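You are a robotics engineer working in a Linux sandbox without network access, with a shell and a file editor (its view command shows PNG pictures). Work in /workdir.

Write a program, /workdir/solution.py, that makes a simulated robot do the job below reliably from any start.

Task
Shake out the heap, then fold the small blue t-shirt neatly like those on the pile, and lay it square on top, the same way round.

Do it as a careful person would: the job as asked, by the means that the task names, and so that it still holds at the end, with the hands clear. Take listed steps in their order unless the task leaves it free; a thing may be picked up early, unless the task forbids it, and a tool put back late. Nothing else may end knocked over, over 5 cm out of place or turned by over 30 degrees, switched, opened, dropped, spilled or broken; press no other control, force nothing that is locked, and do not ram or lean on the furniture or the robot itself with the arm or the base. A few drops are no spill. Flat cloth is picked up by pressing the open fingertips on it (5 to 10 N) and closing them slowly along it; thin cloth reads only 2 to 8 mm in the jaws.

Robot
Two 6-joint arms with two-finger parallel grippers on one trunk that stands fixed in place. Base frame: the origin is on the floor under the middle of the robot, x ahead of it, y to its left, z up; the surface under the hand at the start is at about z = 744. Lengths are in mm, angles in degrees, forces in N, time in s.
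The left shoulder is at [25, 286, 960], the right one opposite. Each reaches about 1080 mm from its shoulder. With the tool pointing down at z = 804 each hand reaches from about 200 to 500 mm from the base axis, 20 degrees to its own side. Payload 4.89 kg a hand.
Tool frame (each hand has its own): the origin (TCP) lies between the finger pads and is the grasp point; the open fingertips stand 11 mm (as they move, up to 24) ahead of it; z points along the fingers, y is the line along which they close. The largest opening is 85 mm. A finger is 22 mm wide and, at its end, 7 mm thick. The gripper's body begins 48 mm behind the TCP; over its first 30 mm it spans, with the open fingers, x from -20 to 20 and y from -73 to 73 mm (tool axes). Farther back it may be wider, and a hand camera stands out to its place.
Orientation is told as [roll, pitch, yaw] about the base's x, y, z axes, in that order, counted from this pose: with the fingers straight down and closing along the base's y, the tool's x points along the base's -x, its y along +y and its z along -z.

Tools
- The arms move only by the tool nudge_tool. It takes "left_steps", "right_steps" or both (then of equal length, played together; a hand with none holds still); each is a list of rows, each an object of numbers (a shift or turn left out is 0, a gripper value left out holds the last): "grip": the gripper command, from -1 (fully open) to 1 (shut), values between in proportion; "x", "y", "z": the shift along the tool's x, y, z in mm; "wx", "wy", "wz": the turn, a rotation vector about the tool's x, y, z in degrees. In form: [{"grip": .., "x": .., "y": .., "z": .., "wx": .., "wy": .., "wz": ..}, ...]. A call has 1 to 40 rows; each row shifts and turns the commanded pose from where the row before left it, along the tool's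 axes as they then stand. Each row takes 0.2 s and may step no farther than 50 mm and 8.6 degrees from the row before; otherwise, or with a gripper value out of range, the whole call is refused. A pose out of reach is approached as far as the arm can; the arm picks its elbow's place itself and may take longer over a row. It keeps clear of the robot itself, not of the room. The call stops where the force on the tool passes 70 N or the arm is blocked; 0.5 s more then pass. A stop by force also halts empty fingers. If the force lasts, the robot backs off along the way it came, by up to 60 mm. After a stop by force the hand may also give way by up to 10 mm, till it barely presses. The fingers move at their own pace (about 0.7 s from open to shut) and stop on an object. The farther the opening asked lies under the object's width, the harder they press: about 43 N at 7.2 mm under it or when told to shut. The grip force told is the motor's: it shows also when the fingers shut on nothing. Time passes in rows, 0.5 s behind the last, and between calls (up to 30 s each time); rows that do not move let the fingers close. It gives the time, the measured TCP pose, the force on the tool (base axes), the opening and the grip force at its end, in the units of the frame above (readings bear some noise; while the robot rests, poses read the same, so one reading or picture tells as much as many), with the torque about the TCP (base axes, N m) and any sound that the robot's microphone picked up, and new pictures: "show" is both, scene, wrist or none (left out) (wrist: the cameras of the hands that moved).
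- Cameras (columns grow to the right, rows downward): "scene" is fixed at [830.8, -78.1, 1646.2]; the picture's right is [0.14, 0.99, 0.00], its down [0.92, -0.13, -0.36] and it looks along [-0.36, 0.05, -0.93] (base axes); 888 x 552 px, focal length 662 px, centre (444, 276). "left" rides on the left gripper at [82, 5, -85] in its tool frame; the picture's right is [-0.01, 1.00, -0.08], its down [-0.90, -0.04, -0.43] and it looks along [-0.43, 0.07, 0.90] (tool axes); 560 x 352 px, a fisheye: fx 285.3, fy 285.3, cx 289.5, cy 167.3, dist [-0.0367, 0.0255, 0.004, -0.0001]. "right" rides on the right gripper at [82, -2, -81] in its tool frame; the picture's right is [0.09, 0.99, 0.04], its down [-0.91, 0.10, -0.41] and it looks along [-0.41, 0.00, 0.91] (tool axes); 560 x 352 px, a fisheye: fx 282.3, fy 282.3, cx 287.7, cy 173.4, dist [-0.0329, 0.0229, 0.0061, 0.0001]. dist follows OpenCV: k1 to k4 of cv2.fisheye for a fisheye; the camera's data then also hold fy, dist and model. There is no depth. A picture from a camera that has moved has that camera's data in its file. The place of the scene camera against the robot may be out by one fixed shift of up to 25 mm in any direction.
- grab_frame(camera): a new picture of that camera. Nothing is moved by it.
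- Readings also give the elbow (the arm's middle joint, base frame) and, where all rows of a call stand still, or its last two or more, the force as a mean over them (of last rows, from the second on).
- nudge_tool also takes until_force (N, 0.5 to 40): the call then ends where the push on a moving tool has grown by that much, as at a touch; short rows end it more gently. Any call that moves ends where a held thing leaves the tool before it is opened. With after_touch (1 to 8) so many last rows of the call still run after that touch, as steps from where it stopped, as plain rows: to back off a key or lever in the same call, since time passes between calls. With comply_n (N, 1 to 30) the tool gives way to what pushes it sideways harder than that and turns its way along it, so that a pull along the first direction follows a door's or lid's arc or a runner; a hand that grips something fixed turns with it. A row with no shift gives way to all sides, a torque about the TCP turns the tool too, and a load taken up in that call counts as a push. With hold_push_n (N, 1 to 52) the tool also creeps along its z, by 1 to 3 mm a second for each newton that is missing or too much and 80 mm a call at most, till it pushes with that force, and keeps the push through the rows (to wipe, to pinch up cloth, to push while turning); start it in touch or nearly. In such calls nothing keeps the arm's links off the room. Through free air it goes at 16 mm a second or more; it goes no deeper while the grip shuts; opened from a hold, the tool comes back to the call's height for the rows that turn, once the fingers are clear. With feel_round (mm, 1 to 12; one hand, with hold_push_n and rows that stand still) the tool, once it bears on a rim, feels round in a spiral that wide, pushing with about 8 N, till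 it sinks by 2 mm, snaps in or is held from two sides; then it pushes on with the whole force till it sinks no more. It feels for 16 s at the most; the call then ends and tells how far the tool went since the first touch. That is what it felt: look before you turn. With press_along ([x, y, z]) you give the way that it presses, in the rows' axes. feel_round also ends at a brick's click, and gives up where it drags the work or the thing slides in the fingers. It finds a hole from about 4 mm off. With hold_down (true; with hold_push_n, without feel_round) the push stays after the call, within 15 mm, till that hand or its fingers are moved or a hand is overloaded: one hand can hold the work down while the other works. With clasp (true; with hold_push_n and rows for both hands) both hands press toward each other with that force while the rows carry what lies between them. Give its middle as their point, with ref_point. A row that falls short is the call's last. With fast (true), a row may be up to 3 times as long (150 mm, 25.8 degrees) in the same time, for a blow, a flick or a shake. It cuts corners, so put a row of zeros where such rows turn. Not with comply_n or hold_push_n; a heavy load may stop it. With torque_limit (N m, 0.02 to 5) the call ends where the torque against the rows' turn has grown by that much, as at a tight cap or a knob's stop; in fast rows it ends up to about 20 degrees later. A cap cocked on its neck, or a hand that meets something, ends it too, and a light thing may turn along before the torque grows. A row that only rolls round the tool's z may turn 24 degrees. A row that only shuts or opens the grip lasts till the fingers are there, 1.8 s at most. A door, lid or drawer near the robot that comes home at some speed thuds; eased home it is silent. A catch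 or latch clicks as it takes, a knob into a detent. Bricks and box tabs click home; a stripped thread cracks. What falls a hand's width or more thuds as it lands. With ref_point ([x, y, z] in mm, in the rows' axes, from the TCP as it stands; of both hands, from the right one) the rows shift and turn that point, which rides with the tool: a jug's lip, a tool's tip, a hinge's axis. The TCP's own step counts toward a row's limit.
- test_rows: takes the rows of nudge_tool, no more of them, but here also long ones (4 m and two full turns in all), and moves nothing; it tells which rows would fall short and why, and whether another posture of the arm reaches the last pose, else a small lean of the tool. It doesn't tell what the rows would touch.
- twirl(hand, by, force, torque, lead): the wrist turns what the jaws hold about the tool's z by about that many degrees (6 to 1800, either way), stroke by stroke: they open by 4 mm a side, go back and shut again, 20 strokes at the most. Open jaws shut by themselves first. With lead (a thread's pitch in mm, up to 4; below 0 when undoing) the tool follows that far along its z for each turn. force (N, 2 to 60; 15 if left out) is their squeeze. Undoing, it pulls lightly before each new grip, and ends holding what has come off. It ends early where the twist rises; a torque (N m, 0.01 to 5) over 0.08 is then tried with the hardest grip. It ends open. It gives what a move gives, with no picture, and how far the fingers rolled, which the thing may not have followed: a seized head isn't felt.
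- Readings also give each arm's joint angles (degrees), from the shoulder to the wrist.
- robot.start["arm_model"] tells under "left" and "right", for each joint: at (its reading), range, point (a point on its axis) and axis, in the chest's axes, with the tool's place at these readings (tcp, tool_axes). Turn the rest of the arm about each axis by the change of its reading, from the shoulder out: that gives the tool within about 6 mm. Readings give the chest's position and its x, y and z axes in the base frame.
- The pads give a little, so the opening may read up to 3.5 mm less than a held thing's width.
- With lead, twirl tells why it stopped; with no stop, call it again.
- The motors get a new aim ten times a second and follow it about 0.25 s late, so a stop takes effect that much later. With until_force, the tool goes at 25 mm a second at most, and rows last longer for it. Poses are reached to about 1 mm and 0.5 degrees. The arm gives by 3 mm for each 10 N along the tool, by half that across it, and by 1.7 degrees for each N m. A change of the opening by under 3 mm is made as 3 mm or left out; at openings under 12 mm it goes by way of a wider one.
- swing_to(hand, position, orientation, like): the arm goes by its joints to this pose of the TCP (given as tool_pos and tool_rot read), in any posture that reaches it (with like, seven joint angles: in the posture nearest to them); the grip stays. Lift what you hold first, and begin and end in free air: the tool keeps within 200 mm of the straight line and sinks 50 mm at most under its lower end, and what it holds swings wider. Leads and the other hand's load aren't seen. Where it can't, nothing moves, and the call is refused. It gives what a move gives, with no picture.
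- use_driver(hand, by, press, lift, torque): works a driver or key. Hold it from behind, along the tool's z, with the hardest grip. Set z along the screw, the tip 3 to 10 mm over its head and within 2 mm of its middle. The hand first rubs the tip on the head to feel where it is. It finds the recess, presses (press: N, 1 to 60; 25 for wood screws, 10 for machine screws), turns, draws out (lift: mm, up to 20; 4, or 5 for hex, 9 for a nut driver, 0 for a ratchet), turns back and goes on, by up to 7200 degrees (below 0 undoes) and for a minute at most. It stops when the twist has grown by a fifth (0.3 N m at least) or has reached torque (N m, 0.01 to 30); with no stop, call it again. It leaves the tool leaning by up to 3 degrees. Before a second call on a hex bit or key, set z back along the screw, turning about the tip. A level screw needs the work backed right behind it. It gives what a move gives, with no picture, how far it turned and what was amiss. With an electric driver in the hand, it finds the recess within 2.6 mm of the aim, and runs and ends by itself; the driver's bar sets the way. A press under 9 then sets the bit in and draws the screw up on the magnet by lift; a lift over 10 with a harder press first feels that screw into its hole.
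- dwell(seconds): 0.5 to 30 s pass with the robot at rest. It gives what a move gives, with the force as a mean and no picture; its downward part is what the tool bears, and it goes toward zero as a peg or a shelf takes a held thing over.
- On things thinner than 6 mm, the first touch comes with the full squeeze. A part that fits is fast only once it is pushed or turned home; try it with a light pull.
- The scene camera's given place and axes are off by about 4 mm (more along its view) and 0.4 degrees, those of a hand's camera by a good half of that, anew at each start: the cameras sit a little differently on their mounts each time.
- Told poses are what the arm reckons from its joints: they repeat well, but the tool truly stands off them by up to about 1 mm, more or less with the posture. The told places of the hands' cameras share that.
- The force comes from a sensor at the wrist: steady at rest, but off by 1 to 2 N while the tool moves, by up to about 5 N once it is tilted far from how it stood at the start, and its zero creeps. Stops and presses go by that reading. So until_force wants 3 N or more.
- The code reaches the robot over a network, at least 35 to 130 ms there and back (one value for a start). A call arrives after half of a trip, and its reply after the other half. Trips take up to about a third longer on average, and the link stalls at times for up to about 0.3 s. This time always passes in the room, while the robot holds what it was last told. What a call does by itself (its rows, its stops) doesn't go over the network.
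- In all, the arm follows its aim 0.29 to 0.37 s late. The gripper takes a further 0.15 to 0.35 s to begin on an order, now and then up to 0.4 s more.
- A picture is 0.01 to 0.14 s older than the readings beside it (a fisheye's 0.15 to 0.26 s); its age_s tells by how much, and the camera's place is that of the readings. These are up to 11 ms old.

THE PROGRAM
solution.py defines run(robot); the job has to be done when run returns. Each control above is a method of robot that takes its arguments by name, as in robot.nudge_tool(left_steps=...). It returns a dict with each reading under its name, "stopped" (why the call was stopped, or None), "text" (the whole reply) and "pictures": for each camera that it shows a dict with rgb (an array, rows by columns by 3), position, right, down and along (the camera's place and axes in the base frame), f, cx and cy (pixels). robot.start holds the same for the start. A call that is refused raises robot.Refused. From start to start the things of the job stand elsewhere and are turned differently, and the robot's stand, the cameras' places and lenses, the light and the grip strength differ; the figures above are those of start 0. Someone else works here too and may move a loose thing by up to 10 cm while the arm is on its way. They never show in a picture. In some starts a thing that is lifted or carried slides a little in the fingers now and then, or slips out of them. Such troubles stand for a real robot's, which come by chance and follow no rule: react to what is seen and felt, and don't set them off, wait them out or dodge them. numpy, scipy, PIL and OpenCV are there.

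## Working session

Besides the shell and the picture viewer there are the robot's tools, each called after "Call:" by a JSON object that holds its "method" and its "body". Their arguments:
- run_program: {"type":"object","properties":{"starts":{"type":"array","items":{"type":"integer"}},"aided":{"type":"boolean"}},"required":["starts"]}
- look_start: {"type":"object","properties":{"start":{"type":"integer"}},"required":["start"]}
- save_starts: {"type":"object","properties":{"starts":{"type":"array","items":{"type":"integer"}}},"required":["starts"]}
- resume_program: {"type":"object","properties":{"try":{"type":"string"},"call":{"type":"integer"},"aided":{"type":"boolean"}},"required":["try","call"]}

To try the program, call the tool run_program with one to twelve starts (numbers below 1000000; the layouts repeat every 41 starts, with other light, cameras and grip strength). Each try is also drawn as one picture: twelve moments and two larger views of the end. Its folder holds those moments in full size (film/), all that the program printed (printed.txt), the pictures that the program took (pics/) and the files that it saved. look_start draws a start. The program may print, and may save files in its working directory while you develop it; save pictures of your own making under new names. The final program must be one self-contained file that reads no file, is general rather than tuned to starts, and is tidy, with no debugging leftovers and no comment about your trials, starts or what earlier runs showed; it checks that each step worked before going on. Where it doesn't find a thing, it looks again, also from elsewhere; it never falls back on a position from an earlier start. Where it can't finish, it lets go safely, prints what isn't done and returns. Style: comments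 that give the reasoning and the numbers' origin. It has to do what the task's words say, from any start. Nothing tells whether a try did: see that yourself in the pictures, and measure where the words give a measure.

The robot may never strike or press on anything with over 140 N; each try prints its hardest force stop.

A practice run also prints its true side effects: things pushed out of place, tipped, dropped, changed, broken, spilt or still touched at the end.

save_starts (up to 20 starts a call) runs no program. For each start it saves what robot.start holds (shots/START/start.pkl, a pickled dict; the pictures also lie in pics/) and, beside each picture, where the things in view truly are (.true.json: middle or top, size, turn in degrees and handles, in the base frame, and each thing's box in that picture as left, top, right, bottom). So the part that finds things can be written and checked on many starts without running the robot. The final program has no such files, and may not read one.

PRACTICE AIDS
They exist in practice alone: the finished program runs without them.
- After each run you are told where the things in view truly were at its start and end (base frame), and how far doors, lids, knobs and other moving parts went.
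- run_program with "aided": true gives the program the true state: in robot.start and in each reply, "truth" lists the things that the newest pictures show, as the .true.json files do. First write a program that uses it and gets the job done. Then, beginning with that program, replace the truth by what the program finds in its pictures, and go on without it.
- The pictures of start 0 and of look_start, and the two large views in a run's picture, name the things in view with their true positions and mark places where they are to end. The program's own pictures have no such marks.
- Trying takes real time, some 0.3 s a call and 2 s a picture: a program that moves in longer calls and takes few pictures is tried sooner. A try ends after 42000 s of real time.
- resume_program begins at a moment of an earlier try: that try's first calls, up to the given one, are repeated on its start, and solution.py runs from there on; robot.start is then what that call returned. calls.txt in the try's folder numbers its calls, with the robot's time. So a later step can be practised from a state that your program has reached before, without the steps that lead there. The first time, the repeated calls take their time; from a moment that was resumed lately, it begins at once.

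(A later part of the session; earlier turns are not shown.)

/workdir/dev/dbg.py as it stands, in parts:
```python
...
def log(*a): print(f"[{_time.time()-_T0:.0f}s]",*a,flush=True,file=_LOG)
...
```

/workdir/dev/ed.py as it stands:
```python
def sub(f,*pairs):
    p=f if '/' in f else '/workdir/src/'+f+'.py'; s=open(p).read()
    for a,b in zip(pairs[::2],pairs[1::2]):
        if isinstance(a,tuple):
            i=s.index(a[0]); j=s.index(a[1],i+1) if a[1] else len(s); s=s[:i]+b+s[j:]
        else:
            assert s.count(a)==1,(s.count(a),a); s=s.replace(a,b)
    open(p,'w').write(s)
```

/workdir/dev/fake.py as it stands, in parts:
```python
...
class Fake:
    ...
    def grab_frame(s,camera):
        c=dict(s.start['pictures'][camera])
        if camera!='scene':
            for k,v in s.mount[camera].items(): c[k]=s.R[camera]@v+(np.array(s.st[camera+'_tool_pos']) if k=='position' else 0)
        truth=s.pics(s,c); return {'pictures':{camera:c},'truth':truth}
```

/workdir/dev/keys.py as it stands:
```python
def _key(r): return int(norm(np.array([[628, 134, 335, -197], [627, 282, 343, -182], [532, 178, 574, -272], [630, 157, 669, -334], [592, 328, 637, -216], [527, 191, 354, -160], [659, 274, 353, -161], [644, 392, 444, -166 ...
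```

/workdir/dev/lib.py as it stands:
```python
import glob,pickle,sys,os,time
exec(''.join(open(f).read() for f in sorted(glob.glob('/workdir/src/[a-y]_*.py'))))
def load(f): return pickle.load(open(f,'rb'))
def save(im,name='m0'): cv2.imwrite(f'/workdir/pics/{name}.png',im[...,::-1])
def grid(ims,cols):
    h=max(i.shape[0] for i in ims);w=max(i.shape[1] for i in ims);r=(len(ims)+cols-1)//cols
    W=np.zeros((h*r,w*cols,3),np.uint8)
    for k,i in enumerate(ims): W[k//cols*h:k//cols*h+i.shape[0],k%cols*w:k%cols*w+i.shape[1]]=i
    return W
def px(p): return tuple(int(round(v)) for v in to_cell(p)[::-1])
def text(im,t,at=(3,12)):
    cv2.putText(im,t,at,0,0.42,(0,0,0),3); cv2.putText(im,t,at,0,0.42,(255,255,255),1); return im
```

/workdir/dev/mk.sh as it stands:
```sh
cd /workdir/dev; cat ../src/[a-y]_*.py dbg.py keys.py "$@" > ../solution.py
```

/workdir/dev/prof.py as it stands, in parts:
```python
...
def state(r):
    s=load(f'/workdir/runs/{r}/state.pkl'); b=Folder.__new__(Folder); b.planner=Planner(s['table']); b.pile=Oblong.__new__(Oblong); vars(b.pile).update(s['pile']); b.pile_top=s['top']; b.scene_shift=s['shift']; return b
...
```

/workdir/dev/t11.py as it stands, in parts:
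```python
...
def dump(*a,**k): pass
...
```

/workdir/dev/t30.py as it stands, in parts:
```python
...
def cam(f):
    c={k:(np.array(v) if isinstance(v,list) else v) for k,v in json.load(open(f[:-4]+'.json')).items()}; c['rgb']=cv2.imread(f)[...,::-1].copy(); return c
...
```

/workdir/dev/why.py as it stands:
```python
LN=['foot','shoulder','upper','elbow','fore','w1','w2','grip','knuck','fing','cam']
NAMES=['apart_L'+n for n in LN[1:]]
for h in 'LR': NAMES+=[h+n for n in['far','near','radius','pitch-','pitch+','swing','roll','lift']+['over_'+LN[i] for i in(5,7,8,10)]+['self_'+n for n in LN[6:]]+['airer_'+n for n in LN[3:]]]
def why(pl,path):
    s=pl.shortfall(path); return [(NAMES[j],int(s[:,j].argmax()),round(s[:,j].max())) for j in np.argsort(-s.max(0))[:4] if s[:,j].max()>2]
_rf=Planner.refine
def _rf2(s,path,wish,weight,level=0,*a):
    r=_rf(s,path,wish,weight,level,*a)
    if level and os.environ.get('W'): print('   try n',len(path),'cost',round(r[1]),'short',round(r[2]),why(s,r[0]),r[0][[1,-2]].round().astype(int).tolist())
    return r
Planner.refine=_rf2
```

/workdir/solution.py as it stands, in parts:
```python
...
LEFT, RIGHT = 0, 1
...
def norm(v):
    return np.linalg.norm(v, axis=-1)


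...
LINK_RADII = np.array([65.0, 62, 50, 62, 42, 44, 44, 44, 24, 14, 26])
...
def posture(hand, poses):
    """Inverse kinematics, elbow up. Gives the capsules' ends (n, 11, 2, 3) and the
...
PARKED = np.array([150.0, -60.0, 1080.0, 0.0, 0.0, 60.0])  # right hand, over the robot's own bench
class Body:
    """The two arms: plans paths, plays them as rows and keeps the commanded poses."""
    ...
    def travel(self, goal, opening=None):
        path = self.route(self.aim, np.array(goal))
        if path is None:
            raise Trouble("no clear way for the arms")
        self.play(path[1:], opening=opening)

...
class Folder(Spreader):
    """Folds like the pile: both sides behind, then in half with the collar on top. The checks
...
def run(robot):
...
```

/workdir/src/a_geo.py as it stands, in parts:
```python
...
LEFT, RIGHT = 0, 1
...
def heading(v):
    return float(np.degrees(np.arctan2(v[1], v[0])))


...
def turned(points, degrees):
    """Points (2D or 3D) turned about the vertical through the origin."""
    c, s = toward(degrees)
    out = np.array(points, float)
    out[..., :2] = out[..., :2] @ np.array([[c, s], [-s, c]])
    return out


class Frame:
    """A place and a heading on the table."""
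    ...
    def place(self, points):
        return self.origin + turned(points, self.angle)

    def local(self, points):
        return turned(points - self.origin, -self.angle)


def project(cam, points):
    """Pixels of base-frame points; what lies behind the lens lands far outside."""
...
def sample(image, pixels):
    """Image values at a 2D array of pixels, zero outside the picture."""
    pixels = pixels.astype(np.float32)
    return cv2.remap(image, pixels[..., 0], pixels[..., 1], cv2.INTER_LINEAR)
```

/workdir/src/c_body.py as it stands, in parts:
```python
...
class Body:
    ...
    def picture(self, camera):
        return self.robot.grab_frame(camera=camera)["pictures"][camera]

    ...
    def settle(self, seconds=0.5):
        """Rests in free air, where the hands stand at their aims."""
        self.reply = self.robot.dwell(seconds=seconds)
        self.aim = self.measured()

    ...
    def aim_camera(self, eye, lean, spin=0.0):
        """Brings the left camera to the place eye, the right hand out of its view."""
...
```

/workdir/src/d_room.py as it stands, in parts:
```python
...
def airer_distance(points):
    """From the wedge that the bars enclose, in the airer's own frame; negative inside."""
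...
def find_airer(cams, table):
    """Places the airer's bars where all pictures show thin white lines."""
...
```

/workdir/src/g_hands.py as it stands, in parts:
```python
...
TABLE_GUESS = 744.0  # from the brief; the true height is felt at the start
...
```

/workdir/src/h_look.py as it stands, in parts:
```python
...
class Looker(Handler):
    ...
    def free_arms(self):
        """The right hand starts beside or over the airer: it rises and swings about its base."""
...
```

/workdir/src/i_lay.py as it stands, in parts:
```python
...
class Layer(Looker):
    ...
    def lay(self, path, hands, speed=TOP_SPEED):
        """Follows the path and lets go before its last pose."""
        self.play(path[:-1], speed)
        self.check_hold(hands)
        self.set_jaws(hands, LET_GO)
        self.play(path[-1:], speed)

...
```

View /workdir/pics/m0.png

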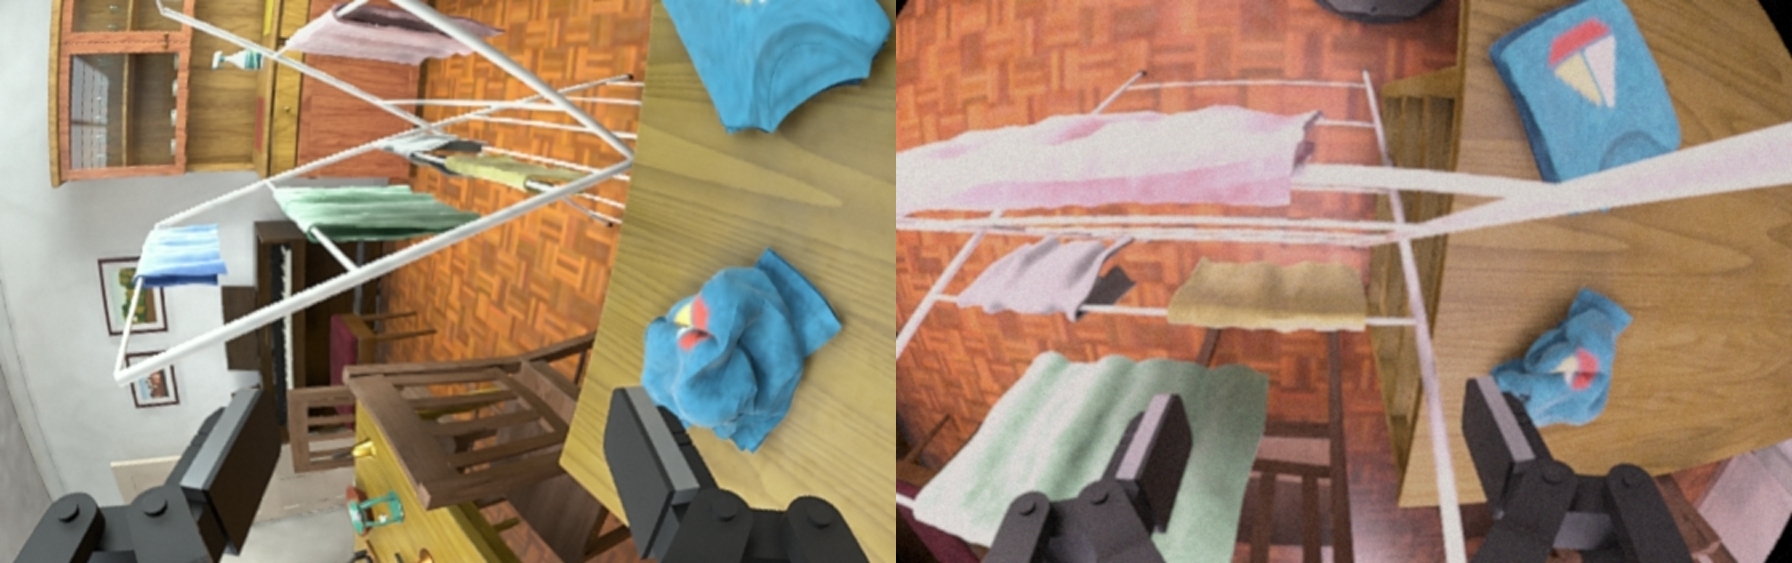

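```bash
cd /workdir/dev; cat > air.py <<'E'
from t30 import *
def truth(k):
    T={}
    for f in glob.glob(f'../shots/{k}/pics/*.true.json'):
        t=json.load(open(f)); t=t if isinstance(t,list) else t.get('things',t)
        for x in t:
            if 'centre' in x: T.setdefault(x['name'],x)
    c=np.array(T['guest towel']['own_corners']); a=heading(c[0,:2]+c[3,:2]-c[1,:2]-c[2,:2])-90
    return Frame(c[:,:2].mean(0)+turned([120,252],a),a), c[:,2].mean()-112.7
TR={k:truth(k) for k in range(31)}
def pics(r): return [cam(f) for f in sorted(glob.glob(r+'/pics/*.png'))[:4]]
RUNS=sorted(glob.glob('/workdir/runs/01[2-6]_start*')); lay=lambda r:int(r.split('start')[1])%41
if __name__=='__main__':
    from scipy.optimize import minimize
    print([round(load(r+'/state.pkl')['table']-TR[lay(r)][1],1) for r in RUNS[:24]])
    D=[]
    for r in RUNS:
        for c in pics(r):
            pale=cv2.GaussianBlur(c["rgb"].min(-1).astype(np.float32),(0,0),1.0); l=np.minimum(cv2.morphologyEx(pale,cv2.MORPH_TOPHAT,np.ones((21,21))),70); del c['rgb']
            D.append((c,{b:cv2.GaussianBlur(l,(0,0),b) for b in(5,2)},*TR[lay(r)]))
    def score(P,b): return -np.mean([sample(I[b],project(c,(turned(P,f.angle)+[*f.origin,t])[None])).mean() for c,I,f,t in D])
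    for name,x in dict(near=[-8,0,-211,0],far=[8,0,211,0],backnear=[-8,-600,-211,-600],backfar=[8,-600,211,-600]).items():
        for b in(5,2):
            r=minimize(lambda x:score(np.linspace([*x[:2],0],[*x[2:],553],30),b),x,method='Nelder-Mead',options=dict(initial_simplex=np.vstack([x,x+15*np.eye(4)]),xatol=.3,fatol=.01)); x=r.x
        print(name,x.round(1),round(r.fun,1),[round(-score(np.linspace([*x[:2],0],[*x[2:],553],2)[:1]+np.array([[*(x[2:]-x[:2]),553]])*z/553,2),1) for z in range(510,610,10)])
    for name,x in dict(topnear=[-211,553,-211],topfar=[211,553,211],midnear=[-128,318,-128],midfar=[128,318,128]).items():
        for b in(5,2):
            r=minimize(lambda x:score(np.linspace([x[0],0,x[1]],[x[2],-600,x[1]],40),b),x,method='Nelder-Mead',options=dict(initial_simplex=np.vstack([x,x+15*np.eye(3)]),xatol=.3,fatol=.01)); x=r.x
        print(name,x.round(1),round(r.fun,1))
E
OMP_NUM_THREADS=1 python3 air.py | sed 's/np.float[0-9]*//g; s/[()]//g'
```

```text
[-3.7, -3.8, -3.6, -3.5, -3.7, -4.2, -3.8, -3.7, -3.2, -3.4, -3.6, -3.9, -3.5, -3.9, -4.1, -3.9, -3.9, -3.6, -3.5, -3.9, -3.8, -3.7, -3.6, -3.9]
near [  -7.3   -6.8 -200.     3.4] -29.2 [3.2, 3.4, 3.0, 2.8, 1.2, 0.6, 0.6, 0.8, 0.6, 0.4]
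far [ 33.6  -7.  227.1  -4.7] -33.6 [18.9, 18.6, 18.7, 18.7, 13.8, 10.8, 7.0, 3.7, 3.1, 2.2]
backnear [  10.8 -452.8 -206.6 -572. ] -16.4 [14.6, 14.0, 13.6, 13.1, 11.4, 7.7, 4.3, 2.3, 1.2, 0.7]
backfar [  10.9 -498.9  239.9 -718.8] -14.4 [10.4, 10.2, 10.1, 9.8, 9.1, 7.8, 6.3, 4.7, 3.2, 2.0]
topnear [ -87.7  486.1 -187. ] -12.4
topfar [236.2 551.7 229.5] -10.7
midnear [ -82.1  190.9 -157.2] -20.3
midfar [  47.2 -161.3   46.1] -36.3
```

```bash
cd /workdir/dev; sed -i 's/turned(\[120,252\],a),a), c\[:,2\].mean()-112.7/turned([133,248],a),a), c[:,2].mean()-116.4/' air.py; cat > /tmp/ed3.py <<'E'
from ed import sub
sub('d_room',('# Its bars about','def airer_distance'),'''# Its bars about the crossing of the side that faces the table (z from the table top),
# triangulated from pictures: two slanted poles, then the ends of the two top rails.
AIRER = np.array([[[0, 0, -55], [-216, 0, 562]], [[0, 0, -55], [216, 0, 562]],
                  [[-214, 0, 556], [-214, -120, 556]], [[214, 0, 556], [214, -120, 556]]], float)


''',('    shares = np.linspace(0.05','    best = np.array([650'),'''    marks = np.concatenate([a + (b - a) * np.linspace(0.12, 1, count)[:, None]  # the table hides the crossing
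                            for (a, b), count in zip(AIRER, (24, 24, 6, 6))])
''')
E
PYTHONPATH=. python3 /tmp/ed3.py; cat > t31.py <<'E'
from air import *
E=[]
for r in RUNS:
    f,t=TR[lay(r)]; C=pics(r); a=find_airer(C[int(os.environ.get('F',0)):],t); e=f.local(a.place([[-150,0],[150,0]]))-[[-150,0],[150,0]]; E.append([*e.ravel(),a.angle-f.angle])
    if abs(e).max()>10: print(r[-12:],e.round().tolist(),round(a.angle-f.angle,1))
E=np.array(E); print(E.mean(0).round(1),E.std(0).round(1),abs(E).max(0).round(1))
print([(k,*TR[k][0].origin.round().astype(int).tolist(),round(TR[k][0].angle)) for k in TR])
E
time OMP_NUM_THREADS=1 python3 t31.py
```

```text
/012_start41 [[2.0, -4.0], [1.0, -17.0]] -2.4
/012_start42 [[1.0, -3.0], [-0.0, 21.0]] 4.6
/012_start43 [[-2.0, -29.0], [-4.0, 0.0]] 5.6
/012_start44 [[3.0, 16.0], [3.0, 24.0]] 1.6
/012_start49 [[6.0, 17.0], [5.0, -8.0]] -4.8
/012_start50 [[-2.0, 11.0], [-2.0, -7.0]] -3.5
/012_start51 [[3.0, 26.0], [2.0, -1.0]] -5.2
/012_start52 [[7.0, 23.0], [5.0, -5.0]] -5.4
/013_start12 [[3.0, -1.0], [3.0, 10.0]] 2.0
/013_start13 [[-5.0, 3.0], [-6.0, 13.0]] 1.8
/013_start14 [[3.0, 19.0], [2.0, -2.0]] -3.9
/013_start15 [[-2.0, -4.0], [-2.0, -14.0]] -1.8
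/013_start16 [[-8.0, 15.0], [-8.0, 24.0]] 1.8
/013_start18 [[-4.0, -20.0], [-5.0, 4.0]] 4.6
/013_start19 [[-1.0, -8.0], [-2.0, 14.0]] 4.3
s/013_start9 [[4.0, 17.0], [4.0, -1.0]] -3.5
014_start101 [[-1.0, 13.0], [-1.0, 4.0]] -1.7
/014_start82 [[-14.0, -25.0], [-16.0, 14.0]] 7.5
/014_start84 [[5.0, 9.0], [4.0, -24.0]] -6.2
/014_start86 [[5.0, 13.0], [3.0, -17.0]] -5.8
/014_start87 [[4.0, 22.0], [3.0, -2.0]] -4.7
/014_start88 [[7.0, 29.0], [4.0, -14.0]] -8.2
/014_start89 [[3.0, 7.0], [3.0, 11.0]] 0.8
/014_start94 [[-2.0, 15.0], [-3.0, -6.0]] -4.0
/014_start99 [[3.0, 1.0], [3.0, -11.0]] -2.2
015_start123 [[-1.0, 9.0], [-1.0, -10.0]] -3.6
015_start127 [[0.0, -2.0], [0.0, 10.0]] 2.5
015_start129 [[6.0, 13.0], [6.0, 14.0]] 0.1
015_start136 [[-7.0, 21.0], [-7.0, 27.0]] 1.1
015_start138 [[5.0, 8.0], [4.0, -18.0]] -5.0
015_start139 [[6.0, 12.0], [6.0, 17.0]] 1.1
015_start179 [[-1.0, -8.0], [-2.0, 18.0]] 4.9
/016_start22 [[1.0, 5.0], [-0.0, -16.0]] -4.1
/016_start23 [[-1.0, 12.0], [-2.0, -4.0]] -3.0
/016_start26 [[2.0, -15.0], [1.0, 14.0]] 5.6
/016_start27 [[-6.0, 3.0], [-6.0, -11.0]] -2.6
/016_start29 [[5.0, 25.0], [3.0, -11.0]] -6.9
/016_start30 [[3.0, -11.0], [3.0, -6.0]] 0.9
[ 1.2  3.1  0.6  0.2 -0.6] [ 4.3 12.3  4.3 11.4  3.4] [13.6 29.1 16.1 26.7  8.2]
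[(0, 601, -255, -4), (1, 616, -203, 0), (2, 594, -280, -6), (3, 641, -234, -1), (4, 624, -168, 2), (5, 683, -196, 5), (6, 645, -154, 4), (7, 712, -149, 8), (8, 655, -125, 5), (9, 662, -148, 1), (10, 642, -193, 2), (11, 600, -228, -2), (12, 616, -235, -3), (13, 595, -254, -5), (14, 622, -198, 2), (15, 612, -191, 0), (16, 624, -169, 3), (17, 621, -205, -2), (18, 615, -228, -2), (19, 651, -179, 2), (20, 607, -254, -5), (21, 612, -77, -6), (22, 650, -195, 0), (23, 607, -280, -5), (24, 608, -245, -4), (25, 659, -156, 5), (26, 592, -368, 1), (27, 691, -276, 5), (28, 633, -227, -4), (29, 641, -183, 3), (30, 587, -87, -2)]
real	0m17.037s
user	0m12.810s
sys	0m5.191s
```

```bash
cd /workdir/dev; cat > replay.py <<'E'
"""replay.py RUN: the run's own program on its own pictures, with a kinematic robot"""
import sys,os,pickle,fake,air,glob,numpy as np
r=sys.argv[1]; k=air.lay(r); F,T=air.TR[k]; d='/workdir/runs/'+r; PICS=sorted(glob.glob(d+'/pics/*.png'))[3:]; true_dist=air.airer_distance
exec(open(d+'/solution.py').read()); exec(open('why.py').read())
np.set_printoptions(precision=0,suppress=True,linewidth=200)
class End(BaseException): pass
def pic(s,c):
    if not PICS: raise End
    f=PICS.pop(0); n=air.cam(f); off=norm(n['position']-c['position']); c.update(n); pic.f=f[-12:-9]
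    if off>40: print('diverged at',f,off); raise End
def feel(s,spot): s.travel([[*spot,T+30,0,0,0],PARKED]); s.planner.table=T
Folder.feel_table=feel; Folder.in_reach=lambda *a:True
_play=Body.play; CUR=['']
def clear(P):
    e=posture(RIGHT,P[:,RIGHT])[0]; pts=np.linspace(e[:,:,0],e[:,:,1],60)-[*F.origin,T]; return true_dist(turned(pts,-F.angle)).min(0)-LINK_RADII
def play(s,path,*a,**kw):
    P=np.concatenate([s.aim[None],path]); P=np.linspace(P[:-1],P[1:],6).reshape(-1,2,6); c=clear(P); i,j=np.unravel_index(c.argmin(),c.shape)
    if c.min()<float(os.environ.get('C',25)): print('   ',pic.f,CUR[0],s.reply['clock'],LN[j],round(c.min()),c[i,2:],P[i,RIGHT])
    _play(s,path,*a,**kw)
Body.play=play; pic.f=''
for n in('draw_out','spread_roughly','spread_by_hem','fold_first_side','fold_second_side','fold_in_half','stack','recover'):
    def g(s,*a,n=n,f=getattr(Folder,n)): CUR[0]=n; print(pic.f,n,a[2].course[0,0] if n=='spread_by_hem' else ''); return f(s,*a)
    setattr(Folder,n,g)
exec(os.environ.get('X',''))
try: run(fake.Fake(k,pic))
except End: pass
E
export OMP_NUM_THREADS=1; python3 replay.py 016_start21 2>&1 | cut -c1-170 | head -50 > /tmp/r21 & python3 replay.py 016_start30 2>&1 | cut -c1-170| head -50 > /tmp/r30; wait; cat /tmp/r21; echo; cat /tmp/r30
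```

```text
      0.0 knuck -124 [ 235.  184.   11.    9.    9. -123. -124. -107. -122.] [ 534. -171. 1085.    0.    0.    0.]
      1.2 knuck -124 [ 235.  184.   11.    9.    9. -123. -124. -107. -122.] [ 534. -171. 1085.    0.    0.    0.]
039 draw_out 
060 spread_roughly 
086 spread_by_hem 200.0
diverged at /workdir/runs/016_start21/pics/096_left.png 67.44040540808668

      0.0 knuck -155 [ 176.  144.    9.    7.    7. -125. -155. -136. -125.] [ 601. -210. 1080.    0.    0.    0.]
      1.4 knuck -155 [ 176.  144.    9.    7.    7. -125. -155. -136. -125.] [ 601. -210. 1080.    0.    0.    0.]
040 draw_out 
061 spread_roughly 
    061 spread_roughly 49.4 w1 25 [289. 170.  37.  25. 165. 191. 182. 236. 213.] [ 302.  122. 1028.   11.   -1.   48.]
    061 spread_roughly 62.2 fore 21 [211.  89.  21. 161. 226. 314. 307. 360. 315.] [ 290.  278. 1083.  -18.    0.   32.]
    061 spread_roughly 67.0 fore 23 [213.  91.  23. 159. 225. 313. 306. 360. 316.] [ 290.  278. 1083.  -17.    1.   32.]
    061 spread_roughly 68.2 fore 19 [202.  80.  19. 182. 246. 328. 311. 364. 319.] [ 290.  278. 1083.  -22.   -4.   33.]
    061 spread_roughly 69.2 fore 22 [186.  67.  22. 198. 266. 338. 317. 368. 323.] [ 305.  278. 1038.  -29.   -9.   34.]
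    061 spread_roughly 72.2 fore 20 [204.  83.  20. 175. 240. 328. 308. 361. 322.] [ 318.  278. 1057.  -15.   -4.   30.]
    061 spread_roughly 76.2 fore 25 [166.  47.  25. 209. 289. 351. 320. 357. 334.] [670. 278. 771.  22. -13.  18.]
    061 spread_roughly 77.2 fore 25 [166.  47.  25. 212. 290. 350. 318. 351. 330.] [658. 272. 829.  25. -15.  19.]
088 spread_roughly 
    088 spread_roughly 82.4 fore 25 [229. 110.  25.  75. 179. 244. 259. 303. 258.] [338. 213. 951.  -0.   2. -20.]
    088 spread_roughly 101.0 fore 24 [201.  79.  24. 192. 255. 333. 324. 366. 323.] [ 290.  278. 1083.  -23.   -6.  -33.]
    088 spread_roughly 101.8 fore 22 [186.  67.  22. 198. 266. 339. 329. 370. 326.] [ 295.  278. 1038.  -31.   -9.  -36.]
    088 spread_roughly 104.8 fore 24 [174.  57.  24. 186. 260. 336. 309. 351. 333.] [526. 278. 862.  12.  -8. -27.]
    088 spread_roughly 109.6 fore 24 [170.  53.  24. 185. 261. 321. 287. 324. 327.] [611. 247. 875.  30. -15. -18.]
113 spread_by_hem 200.0
134 spread_by_hem 470.0
    134 spread_by_hem 139.0 fore 23 [157.  43.  23. 154. 243. 314. 288. 341. 331.] [655. 266. 803.  38.  -2. 179.]
    134 spread_by_hem 143.2 fore 16 [148.  35.  16. 141. 232. 306. 284. 340. 327.] [655. 266. 745.  33.   0. 179.]
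    134 spread_by_hem 144.2 fore 16 [148.  35.  16. 141. 232. 306. 284. 340. 327.] [655. 266. 745.  33.   0. 179.]
    134 spread_by_hem 147.2 fore 17 [149.  35.  17. 141. 233. 306. 284. 340. 327.] [656. 266. 737.  33.   0. 179.]
    134 spread_by_hem 155.8 fore 24 [165.  48.  24. 200. 283. 366. 384. 396. 300.] [705. 318. 743.  27.  -2.  83.]
    134 spread_by_hem 160.4 fore 24 [165.  48.  24. 201. 285. 365. 383. 395. 299.] [719. 316. 768.  31.  -2.  83.]
    134 spread_by_hem 161.4 fore 24 [166.  50.  24. 170. 252. 319. 330. 339. 253.] [651. 263. 882.  42.  -7.  79.]
167 fold_first_side 
    167 fold_first_side 166.8 w1 25 [300. 180.  38.  25. 164. 186. 235. 268. 179.] [ 225.  121. 1036.   -2.    1.  101.]
186 fold_second_side 
202 fold_in_half 
220 stack 
    233 stack 248.8 w1 20 [174.  64.  32.  20. 140. 134. 174. 194.  90.] [ 569.  145. 1013.   68.   22.   92.]
    46_ stack 254.6 cam 23 [163.  60.  79.  77. 134.  83.  99. 121.  23.] [ 505.   83. 1013.   71.   37.  105.]
The shirt lies folded on the pile.
```

```bash
cd /workdir/dev; python3 - <<'E'
from ed import sub
sub('./replay.py',"off=norm(n['position']-c['position']); c.update(n)","dv=n['position']-c['position']; off=norm(dv); c.update(n)",
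"    if off>40: print('diverged at',f,off); raise End","    if 'left' in f: s.st['left_tool_pos']=(s.st['left_tool_pos']+dv).tolist(); B[0].aim[LEFT,:3]+=dv\n    if off>40: print('diverged at',pic.f,round(off))",
"def feel(s,spot): ","B=[0]\ndef feel(s,spot): B[0]=s; ")
E
export OMP_NUM_THREADS=1; C=28 timeout 300 python3 -u replay.py 016_start21 2>&1 | cut -c1-150 | head -42; awk '$2>300 && $2<500 {printf "%s:%s%s ", $1,$2,substr($4,1,1)}' ../runs/016_start21/calls.txt
```

```text
      0.0 knuck -124 [ 235.  184.   11.    9.    9. -123. -124. -107. -122.] [ 534. -171. 1085.    0.    0.    0.]
      1.2 knuck -124 [ 235.  184.   11.    9.    9. -123. -124. -107. -122.] [ 534. -171. 1085.    0.    0.    0.]
Traceback (most recent call last):
  File "/workdir/dev/replay.py", line 27, in <module>
    try: run(fake.Fake(k,pic))
         ~~~^^^^^^^^^^^^^^^^^^
  File "<string>", line 1349, in run
  File "<string>", line 803, in prepare
  File "<string>", line 397, in aim_camera
  File "<string>", line 294, in picture
  File "/workdir/dev/fake.py", line 31, in grab_frame
    truth=s.pics(s,c); return {'pictures':{camera:c},'truth':truth}
  File "/workdir/dev/replay.py", line 10, in pic
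    if 'left' in f: s.st['left_tool_pos']=(s.st['left_tool_pos']+dv).tolist(); B[0].aim[LEFT,:3]+=dv
                                                                               ^^^^^^^^
AttributeError: 'int' object has no attribute 'aim'
175:303.0n 176:307.2n 177:308.5n 178:309.6n 179:313.9n 180:314.9d 181:314.9g 182:316.5n 183:317.5d 184:317.6g 185:319.0t 186:319.4t 187:322.4t 188:322.7t 189:330.3n 190:331.4n 191:333.1n 192:335.9n 193:339.2n 194:340.3n 195:341.3d 196:342.3n 197:344.5n 198:347.6n 199:348.7d 200:348.7g 201:350.2n 202:351.3d 203:351.3g 204:351.6t 205:354.5n 206:355.6n 207:358.0n 208:361.3n 209:364.8n 210:367.9n 211:372.2n 212:374.6n 213:375.7n 214:378.0n 215:379.1d 216:379.2g 217:380.9n 218:381.9d 219:382.0g 220:384.5t 221:384.9t 222:389.4n 223:390.5n 224:392.4n 225:395.9n 226:398.8n 227:401.8n 228:402.9n 229:404.2n 230:407.3n 231:410.8n 232:412.3n 233:413.4n 234:417.8n 235:418.8d 236:418.9g 237:420.5n 238:421.6d 239:421.6g 240:423.3t 241:423.9t 242:427.8n 243:428.8d 244:430.3n 245:431.4n 246:435.0n 247:436.0d 248:436.1g 249:437.8n 250:438.8d 251:438.9g 252:439.2t 253:441.7n 254:442.8n 255:445.1n 256:453.8n 257:457.1n 258:460.2n 259:464.5n 260:465.9n 261:467.0n 262:469.6n 263:470.6d 264:470.6g 265:472.2n 266:473.2d 267:473.3g 268:476.3t 269:476.5t 270:480.3n 271:481.4n 272:483.3n 273:492.0n 274:494.9n 275:498.0n 276:499.1n 
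```

```bash
cd /workdir/dev; sed -i "s/    if 'left' in f: s.st/    if 'left' in f and B[0]: s.st/" replay.py; export OMP_NUM_THREADS=1; C=24 timeout 400 python3 -u replay.py 016_start21 2>&1 | cut -c1-150 | head -42; ls ../runs/016_start21/pics | grep png | sed 's/_left.png//' | head -44 | paste -s
```

```text
      0.0 knuck -124 [ 235.  184.   11.    9.    9. -123. -124. -107. -122.] [ 534. -171. 1085.    0.    0.    0.]
      1.2 knuck -124 [ 235.  184.   11.    9.    9. -123. -124. -107. -122.] [ 534. -171. 1085.    0.    0.    0.]
039 draw_out 
060 spread_roughly 
086 spread_by_hem 200.0
diverged at 096 67
diverged at 099 66
099 spread_by_hem 470.0
diverged at 118 68
diverged at 121 66
121 draw_out 
diverged at 142 50
diverged at 145 51
145 spread_by_hem 200.0
diverged at 162 108
diverged at 166 108
166 draw_out 
197 spread_by_hem 200.0
diverged at 215 54
diverged at 218 54
218 draw_out 
diverged at 235 121
diverged at 239 118
239 draw_out 
256 spread_roughly 
278 spread_roughly 
diverged at 288 111
diverged at 291 111
291 spread_roughly 
diverged at 305 75
diverged at 308 73
308 draw_out 
diverged at 326 51
diverged at 329 50
329 spread_roughly 
329 recover 
A step failed: a move was refused (row too long [ 2.  1. 53.] [-15. -22.   4.]).
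    329 recover 433.0 fore 23 [180.  64.  23. 195. 267. 358. 331. 384. 369.] [645. 320. 821.  17.  -3. 170.]
    329 recover 434.0 fore 23 [180.  64.  23. 195. 267. 358. 331. 384. 369.] [645. 320. 821.  17.  -3. 170.]
diverged at 351 135
diverged at 355 134
355 draw_out 
000	000_right.png	000_scene.png	006	015	018	022	025	029	032	036	039	056	060	083	086	096	099	118	121	142	145	162	166	193	197	215	218	235	239	253	256	275	278	288	291	305	308	326	329	351	355	368	371
```

View /workdir/runs/016_start21/film/06_492s.png

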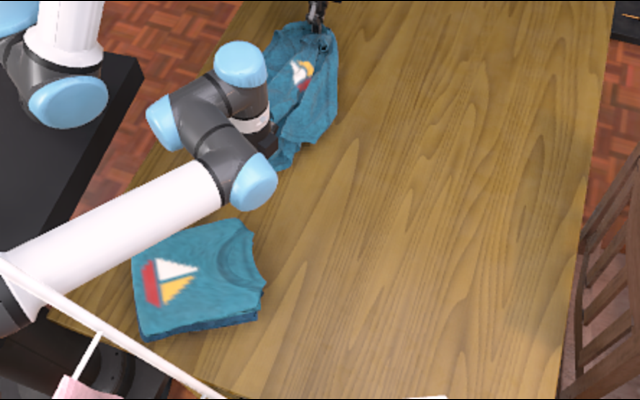

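```bash
cd /workdir/dev; cat > e12.py <<'E'
def run(robot):
    b=Folder(robot,TABLE_GUESS); b.free_arms(); C={}
    C['R']=b.picture('right')
    for n,(eye,lean,spin) in dict(A=([440,330,1200],(0,-60),0),O=([620,330,1200],(-10,-60),0),B=([760,260,1250],(-15,-45),-90),D=([600,200,1280],(0,-35),-90),E=([400,260,1250],(10,-45),-90)).items():
        try: C[n]=b.aim_camera(np.array(eye),lean,spin); log(n,b.aim[0],C[n]['position'])
        except Trouble as t: log(n,t)
    C['R']=b.picture('right'); dump('views',cams=C)
    def frame():
        r=robot.grab_frame(camera='left'); g=[t for t in r['truth'] if t['name']=='guest towel']
        if not g: g=[t for t in robot.grab_frame(camera='scene')['truth'] if t['name']=='guest towel']
        if not g: return None,None
        c=np.array(g[0]['own_corners']); a=heading(c[0,:2]+c[3,:2]-c[1,:2]-c[2,:2])-90
        return Frame(c[:,:2].mean(0)+turned([133,248],a),a), c[:,2].mean()-116.4
    F,T=frame()
    if F is None or F.origin[1]<-100: return
    b.planner.table=T; b.planner.airer=F; b.aim_camera(np.array([700,680,1200]),(-25,-60))
    def clear(p):
        e=posture(RIGHT,p[None])[0][0]; d=airer_distance(turned(np.linspace(e[:,0],e[:,1],101)-[*F.origin,T],-F.angle))-LINK_RADII; i,j=np.unravel_index(d.argmin(),d.shape); return d.min(),j,i,d.min(0)[2:7]
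    for p in ([655,266,T+40,33,0,83],[290,278,1083,-22,-4,33],[526,278,862,12,-8,0],[320,200,1050,0,0,48],[302,122,1028,11,-1,48],[740,380,T+40,25,10,83]):
        p=np.array(p,float)
        def to(p,c):
            for _ in range(12):
                g=np.array([clear(p+np.eye(6)[i])[0]-clear(p)[0] for i in(0,1)]); p=p+np.pad(g*np.clip(c-clear(p)[0],-10,10)/(g@g),(0,4))
            return p
        try:
            p=p0=to(p,45); b.travel([b.aim[0],p]); b.settle(); F=frame()[0] or F
            for c in range(32,-8,-4):
                p=to(p,c); b.play([[b.aim[0],p]],speed=30); G=frame()[0]; mv=norm(G.place([-200,0])-F.place([-200,0])) if G else -1
                if mv>1.2 or c==-4: break
            log('CONTACT',c,round(mv,1),clear(p)[1:],p,b.reply['right_elbow'],posture(RIGHT,p[None])[0][0,4,0])
        except Trouble as t: log('CONTACT',c,clear(p)[1:],p,t)
        with contextlib.suppress(Trouble): b.play([[b.aim[0],p0]],speed=60); b.settle(1); F=frame()[0] or F
E
sh mk.sh e12.py
```

```text
(no output)
```

Call:
{"method": "run_program", "body": {"starts": [21,30,26,7,43,29,82,136], "aided": true}}

```text
start 21: the program ran to its end; ended at 129 s after 205 calls; force stops 0; side effects: none; picture: runs/018_start21/film.png
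truly, at the start (base frame, mm): small blue t-shirt middle [787.0, 131.0, 765.0], its own corners (two of the hem, then the upper outer ends) [[836.0, 89.0, 758.0], [860.0, 142.0, 737.0], [730.0, 234.0, 739.0], [865.0, 108.0, 737.0]], the middle of its top edge [773.0, 126.0, 739.0], 20% lying open; guest towel middle [456.0, -314.0, 955.0], its own corners [[459.0, -166.0, 847.0], [431.0, -452.0, 852.0], [453.0, -451.0, 853.0], [480.0, -174.0, 858.0]], 7% lying open; hand towel middle [710.0, -384.0, 935.0], its own corners [[723.0, -244.0, 807.0], [688.0, -521.0, 813.0], [699.0, -515.0, 814.0], [729.0, -249.0, 818.0]], 6% lying open; wash cloth middle [644.0, -233.0, 767.0], its own corners [[651.0, -136.0, 704.0], [616.0, -323.0, 710.0], [654.0, -324.0, 714.0], [660.0, -136.0, 720.0]], 12% lying open; folded small t-shirt middle [449.0, 136.0, 766.0]; folded small t-shirt middle [447.0, 128.0, 746.0]
truly, at the end (base frame, mm): small blue t-shirt middle [787.0, 131.0, 765.0], its own corners (two of the hem, then the upper outer ends) [[836.0, 89.0, 758.0], [860.0, 142.0, 737.0], [730.0, 234.0, 739.0], [865.0, 108.0, 737.0]], the middle of its top edge [773.0, 126.0, 739.0], 20% lying open; folded small t-shirt middle [449.0, 136.0, 766.0]; folded small t-shirt middle [447.0, 128.0, 746.0]

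start 30: the program ran to its end; ended at 144 s after 215 calls; force stops 0; side effects: none; picture: runs/018_start30/film.png
truly, at the start (base frame, mm): small blue t-shirt middle [759.0, 170.0, 765.0], its own corners (two of the hem, then the upper outer ends) [[723.0, 141.0, 735.0], [772.0, 152.0, 771.0], [845.0, 100.0, 734.0], [661.0, 212.0, 734.0]], the middle of its top edge [830.0, 152.0, 739.0], 19% lying open; guest towel middle [448.0, -335.0, 952.0], its own corners [[441.0, -187.0, 845.0], [433.0, -474.0, 849.0], [454.0, -471.0, 850.0], [462.0, -193.0, 855.0]], 7% lying open; hand towel middle [706.0, -387.0, 932.0], its own corners [[709.0, -246.0, 805.0], [693.0, -525.0, 810.0], [704.0, -519.0, 811.0], [716.0, -251.0, 816.0]], 6% lying open; wash cloth middle [630.0, -241.0, 764.0], its own corners [[631.0, -144.0, 701.0], [608.0, -332.0, 707.0], [646.0, -332.0, 711.0], [639.0, -143.0, 717.0]], 12% lying open; face flannel middle [785.0, -476.0, 1226.0], its own corners [[787.0, -351.0, 1158.0], [764.0, -597.0, 1161.0], [791.0, -595.0, 1165.0], [798.0, -352.0, 1167.0]], 11% lying open; folded small t-shirt middle [388.0, 105.0, 763.0]; folded small t-shirt middle [385.0, 97.0, 743.0]
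truly, at the end (base frame, mm): small blue t-shirt middle [759.0, 170.0, 765.0], its own corners (two of the hem, then the upper outer ends) [[723.0, 141.0, 735.0], [772.0, 152.0, 771.0], [845.0, 100.0, 734.0], [661.0, 212.0, 734.0]], the middle of its top edge [830.0, 152.0, 739.0], 19% lying open; folded small t-shirt middle [388.0, 105.0, 763.0]; folded small t-shirt middle [385.0, 97.0, 743.0]
truly, parts that move: brown gift box right inner wall turns from 90 (shut) to 0 (open) degrees: 0 at the start, 0 to 0 on the way, 0 at the end

start 26: the program ran to its end; ended at 22 s after 21 calls; force stops 0; side effects: none; picture: runs/018_start26/film.png
truly, at the start (base frame, mm): small blue t-shirt middle [759.0, -111.0, 764.0], its own corners (two of the hem, then the upper outer ends) [[790.0, -117.0, 737.0], [825.0, -176.0, 737.0], [789.0, -160.0, 802.0], [717.0, -120.0, 736.0]], the middle of its top edge [731.0, -91.0, 777.0], 21% lying open; folded small t-shirt middle [417.0, -167.0, 765.0]; folded small t-shirt middle [409.0, -165.0, 745.0]; guest towel middle [463.0, -621.0, 955.0], its own corners [[450.0, -473.0, 847.0], [453.0, -760.0, 851.0], [474.0, -757.0, 852.0], [471.0, -479.0, 857.0]], 7% lying open
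truly, at the end (base frame, mm): small blue t-shirt middle [759.0, -111.0, 764.0], its own corners (two of the hem, then the upper outer ends) [[790.0, -117.0, 737.0], [825.0, -176.0, 737.0], [789.0, -160.0, 802.0], [717.0, -120.0, 736.0]], the middle of its top edge [731.0, -91.0, 777.0], 21% lying open; folded small t-shirt middle [417.0, -167.0, 765.0]

start 7: the program ran to its end; ended at 22 s after 21 calls; force stops 0; side effects: none; picture: runs/018_start7/film.png
truly, at the start (base frame, mm): small blue t-shirt middle [796.0, 142.0, 774.0], its own corners (two of the hem, then the upper outer ends) [[873.0, 156.0, 744.0], [803.0, 139.0, 744.0], [735.0, 234.0, 744.0], [859.0, 73.0, 744.0]], the middle of its top edge [710.0, 155.0, 748.0], 20% lying open; guest towel middle [614.0, -416.0, 962.0], its own corners [[584.0, -271.0, 854.0], [621.0, -556.0, 859.0], [642.0, -550.0, 859.0], [605.0, -274.0, 864.0]], 7% lying open; folded small t-shirt middle [453.0, 37.0, 773.0]; folded small t-shirt middle [446.0, 32.0, 753.0]
truly, at the end (base frame, mm): small blue t-shirt middle [796.0, 142.0, 774.0], its own corners (two of the hem, then the upper outer ends) [[873.0, 156.0, 744.0], [803.0, 139.0, 744.0], [735.0, 234.0, 744.0], [859.0, 73.0, 744.0]], the middle of its top edge [710.0, 155.0, 748.0], 20% lying open

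start 43: the program ran to its end; ended at 24 s after 21 calls; force stops 0; side effects: none; picture: runs/018_start43/film.png
truly, at the start (base frame, mm): small blue t-shirt middle [730.0, -72.0, 761.0], its own corners (two of the hem, then the upper outer ends) [[680.0, -75.0, 734.0], [729.0, -108.0, 734.0], [774.0, -150.0, 750.0], [740.0, 20.0, 734.0]], the middle of its top edge [811.0, -161.0, 742.0], 22% lying open; guest towel middle [439.0, -517.0, 952.0], its own corners [[442.0, -369.0, 844.0], [414.0, -655.0, 849.0], [435.0, -654.0, 849.0], [462.0, -377.0, 855.0]], 7% lying open; hand towel middle [692.0, -587.0, 932.0], its own corners [[705.0, -446.0, 804.0], [670.0, -723.0, 810.0], [681.0, -718.0, 810.0], [712.0, -452.0, 815.0]], 6% lying open; wash cloth middle [626.0, -436.0, 764.0], its own corners [[634.0, -339.0, 700.0], [599.0, -526.0, 706.0], [636.0, -527.0, 711.0], [642.0, -339.0, 717.0]], 12% lying open; face flannel middle [765.0, -680.0, 1226.0], its own corners [[775.0, -556.0, 1158.0], [735.0, -800.0, 1161.0], [763.0, -800.0, 1165.0], [786.0, -558.0, 1167.0]], 11% lying open; folded small t-shirt middle [414.0, -56.0, 763.0]
truly, at the end (base frame, mm): small blue t-shirt middle [730.0, -72.0, 761.0], its own corners (two of the hem, then the upper outer ends) [[680.0, -75.0, 734.0], [729.0, -108.0, 734.0], [774.0, -150.0, 750.0], [740.0, 20.0, 734.0]], the middle of its top edge [811.0, -161.0, 742.0], 22% lying open; folded small t-shirt middle [414.0, -56.0, 763.0]; folded small t-shirt middle [408.0, -61.0, 743.0]

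start 29: the program ran to its end; ended at 22 s after 21 calls; force stops 0; side effects: none; picture: runs/018_start29/film.png
truly, at the start (base frame, mm): small blue t-shirt middle [718.0, 102.0, 774.0], its own corners (two of the hem, then the upper outer ends) [[633.0, 134.0, 745.0], [653.0, 88.0, 745.0], [735.0, -31.0, 745.0], [637.0, 99.0, 789.0]], the middle of its top edge [796.0, 58.0, 756.0], 22% lying open; folded small t-shirt middle [422.0, 1.0, 774.0]; folded small t-shirt middle [417.0, -6.0, 754.0]; guest towel middle [520.0, -441.0, 963.0], its own corners [[502.0, -293.0, 855.0], [514.0, -581.0, 860.0], [536.0, -576.0, 860.0], [523.0, -298.0, 866.0]], 7% lying open
truly, at the end (base frame, mm): small blue t-shirt middle [718.0, 102.0, 774.0], its own corners (two of the hem, then the upper outer ends) [[633.0, 134.0, 745.0], [653.0, 88.0, 745.0], [735.0, -31.0, 745.0], [637.0, 99.0, 789.0]], the middle of its top edge [796.0, 58.0, 756.0], 22% lying open; folded small t-shirt middle [422.0, 1.0, 774.0]; folded small t-shirt middle [417.0, -6.0, 754.0]

start 82: the program ran to its end; ended at 22 s after 21 calls; force stops 0; side effects: none; picture: runs/018_start82/film.png
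truly, at the start (base frame, mm): small blue t-shirt middle [744.0, 37.0, 779.0], its own corners (two of the hem, then the upper outer ends) [[754.0, 80.0, 746.0], [770.0, 29.0, 746.0], [745.0, -79.0, 745.0], [689.0, 81.0, 745.0]], the middle of its top edge [741.0, 7.0, 801.0], 18% lying open; folded small t-shirt middle [420.0, -51.0, 774.0]; guest towel middle [453.0, -498.0, 963.0], its own corners [[451.0, -349.0, 856.0], [432.0, -636.0, 860.0], [454.0, -634.0, 861.0], [472.0, -357.0, 866.0]], 7% lying open; folded small t-shirt middle [412.0, -49.0, 754.0]
truly, at the end (base frame, mm): small blue t-shirt middle [744.0, 37.0, 779.0], its own corners (two of the hem, then the upper outer ends) [[754.0, 80.0, 746.0], [770.0, 29.0, 746.0], [745.0, -79.0, 745.0], [689.0, 81.0, 745.0]], the middle of its top edge [741.0, 7.0, 801.0], 18% lying open; folded small t-shirt middle [420.0, -51.0, 774.0]; folded small t-shirt middle [412.0, -49.0, 754.0]

start 136: the program ran to its end; ended at 21 s after 21 calls; force stops 0; side effects: none; picture: runs/018_start136/film.png
truly, at the start (base frame, mm): small blue t-shirt middle [704.0, 40.0, 778.0], its own corners (two of the hem, then the upper outer ends) [[649.0, 20.0, 747.0], [710.0, 47.0, 747.0], [784.0, 24.0, 746.0], [662.0, 90.0, 746.0]], the middle of its top edge [715.0, 103.0, 747.0], 20% lying open; guest towel middle [442.0, -494.0, 964.0], its own corners [[443.0, -346.0, 856.0], [419.0, -632.0, 861.0], [441.0, -631.0, 862.0], [464.0, -353.0, 867.0]], 7% lying open; folded small t-shirt middle [394.0, -26.0, 775.0]; folded small t-shirt middle [394.0, -34.0, 755.0]; wash cloth middle [629.0, -410.0, 776.0], its own corners [[634.0, -313.0, 713.0], [602.0, -500.0, 719.0], [640.0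, -501.0, 723.0], [643.0, -313.0, 729.0]], 12% lying open
truly, at the end (base frame, mm): small blue t-shirt middle [704.0, 40.0, 778.0], its own corners (two of the hem, then the upper outer ends) [[649.0, 20.0, 747.0], [710.0, 47.0, 747.0], [784.0, 24.0, 746.0], [662.0, 90.0, 746.0]], the middle of its top edge [715.0, 103.0, 747.0], 20% lying open; folded small t-shirt middle [394.0, -26.0, 775.0]; folded small t-shirt middle [394.0, -34.0, 755.0]
```

```bash
cd /workdir/dev; grep -h CONTACT ../runs/018_start{21,30}/log.txt | sed 's/np.int64//g; s/array//; s/^\[[0-9]*s\] CONTACT//' | tr -s ' ' | cut -c1-210; cat > t32.py <<'E'
from air import *
R=sorted(glob.glob('/workdir/runs/018_start*')); V={r:load(r+'/d001_views.pkl')['cams'] for r in R}
print([''.join(V[r]) for r in R])
for S in sys.argv[1:]:
    E=[]
    for r in R:
        f,t=TR[lay(r)]; C=[V[r][n] for n in S if n in V[r]]+(pics(r)[:2] if 's' in S else []); a=find_airer(C,t); e=f.local(a.place([[-200,0],[200,0]]))-[[-200,0],[200,0]]; E.append([*e.ravel(),a.angle-f.angle])
    E=np.array(E); print(S,E.mean(0).round(1),E.std(0).round(1),abs(E).max(0).round(1))
save(grid([cv2.resize(V[r][n]['rgb'],(336,211)) for r in(R[1],R[2]) for n in 'RABDE'],5))
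E
OMP_NUM_THREADS=1 python3 t32.py A AR AB ABR AD ADR BE BER BDE BDER ABDR ABDRs
```

```text
 -4 -1 ((4), (48), ([149.3, 37.9, -4. , 100.2, 191.8])) [677.1 243.7 775.6 33. 0. 83. ] [320.9, -150.0, 1159.0] [ 325.3 -153.7 1158.3]
 -4 -1 ((4), (50), ([203.1, 81.6, -4. , 135.4, 199.4])) [ 321.1 254.9 1083. -22. -4. 33. ] [232.2, -182.9, 1268.0] [ 237.6 -187.5 1268.3]
 -4 -1 ((4), (47), ([171.7, 55.8, -4. , 128.4, 205.2])) [556.7 241.6 862. 12. -8. 0. ] [278.1, -163.9, 1219.0] [ 283.9 -168.1 1218.9]
 -4 ((4), (84), ([246.4, 128.4, -4. , 21.8, 123.8])) [ 352.5 176.6 1050. 0. 0. 48. ] stopped in row 2 (right hand): the arm was blocked (forearm on something outside); the commanded pose is now the measured one
 8 20.0 ((5), (0), ([284.7, 165.5, 20.6, 8. , 143.6])) [ 332.6 117.7 1028. 11. -1. 48. ] [107.0, -342.1, 1374.9] [ 112.6 -346.1 1375.2]
 8 ((4), (31), ([203. , 86.1, 45. , 231.9, 306.9])) [706.4 413. 775.6 25. 10. 83. ] a hand fell short of its aim
 -4 -1 ((4), (38), ([134.9, 26.4, -4. , 120.7, 211.2])) [672.9 245.5 773.4 33. 0. 83. ] [318.9, -148.1, 1158.9] [ 324. -152.2 1158.1]
 -4 -1 ((4), (43), ([188.8, 71.3, -4. , 153.7, 222.6])) [ 320.2 250.1 1083. -22. -4. 33. ] [227.9, -189.1, 1274.9] [ 234.6 -192.7 1273.8]
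 -4 -1 ((4), (39), ([156.3, 44.3, -4. , 147.5, 226.7])) [553.9 240.6 862. 12. -8. 0. ] [277.2, -164.0, 1220.9] [ 282.3 -169. 1221.2]
 -4 ((4), (75), ([234.9, 122.3, -4. , 43.4, 132.4])) [ 360.6 172. 1050. 0. 0. 48. ] stopped in row 2 (right hand): the arm was blocked (forearm on something outside); the commanded pose is now the measured one
 -4 -1 ((5), (0), ([284.9, 171. , 9.4, -4. , 135.9])) [ 331.9 98.9 1028. 11. -1. 48. ] [98.1, -357.0, 1378.9] [ 103.8 -360.8 1378.6]
 -4 ((4), (25), ([190.5, 70.8, 45. , 246.5, 327.8])) [706.8 412.2 773.4 25. 10. 83. ] a hand fell short of its aim
['RAOBDE', 'RAOBDE', 'RAOBDE', 'RAOBDE', 'RAOBDE', 'RAOBDE', 'RAOBDE', 'RAOBDE']
A [ -1.8 -12.6  -2.3   2.5   2.2] [4.2 9.5 4.2 5.2 1.8] [ 8.4 32.4  8.6  8.6  5.8]
AR [-2.8 -6.1 -3.1  4.9  1.6] [4.2 7.1 4.2 5.4 1.6] [ 8.8 18.4  8.9 11.1  4. ]
AB [-1.6  1.5 -1.7  0.6 -0.1] [3.3 3.8 3.2 5.  1.1] [ 8.9  6.8  8.9 11.6  2.4]
ABR [-1.7 -0.2 -1.7  0.3  0.1] [3.3 2.4 3.2 5.2 0.8] [8.9 4.3 8.9 9.1 1.7]
AD [-2.2 -5.8 -2.8  6.8  1.8] [ 3.5 10.9  4.   8.   2.5] [ 9.2 25.4  9.3 23.   7. ]
ADR [-2.  -5.1 -2.2  3.7  1.3] [3.4 7.1 3.5 5.2 1.5] [ 8.9 18.4  8.9  9.3  4. ]
BE [-1.6  0.7 -1.7  5.   0.6] [3.1 3.8 3.1 3.4 0.8] [ 8.9  6.6  8.9 11.2  2. ]
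BER [-1.1  0.4 -1.1  1.9  0.2] [3.5 2.7 3.5 3.9 0.6] [ 8.8  4.6  8.9 10.1  1.2]
BDE [-1.6 -0.2 -1.7  5.9  0.9] [3.1 3.9 3.1 3.4 0.8] [ 8.9  6.6  8.9 11.2  2. ]
BDER [-1.6 -0.8 -1.6  4.   0.7] [3.1 4.  3.1 2.3 0.7] [8.9 6.5 8.9 7.7 2. ]
ABDR [-1.7 -1.  -1.7  2.6  0.5] [3.3 3.6 3.2 4.9 1. ] [8.9 6.5 8.9 9.1 2. ]
ABDRs [-2.  -1.9 -2.   2.   0.6] [3.3 3.  3.3 4.7 0.9] [ 8.9  6.5  8.9 10.2  2.4]
```

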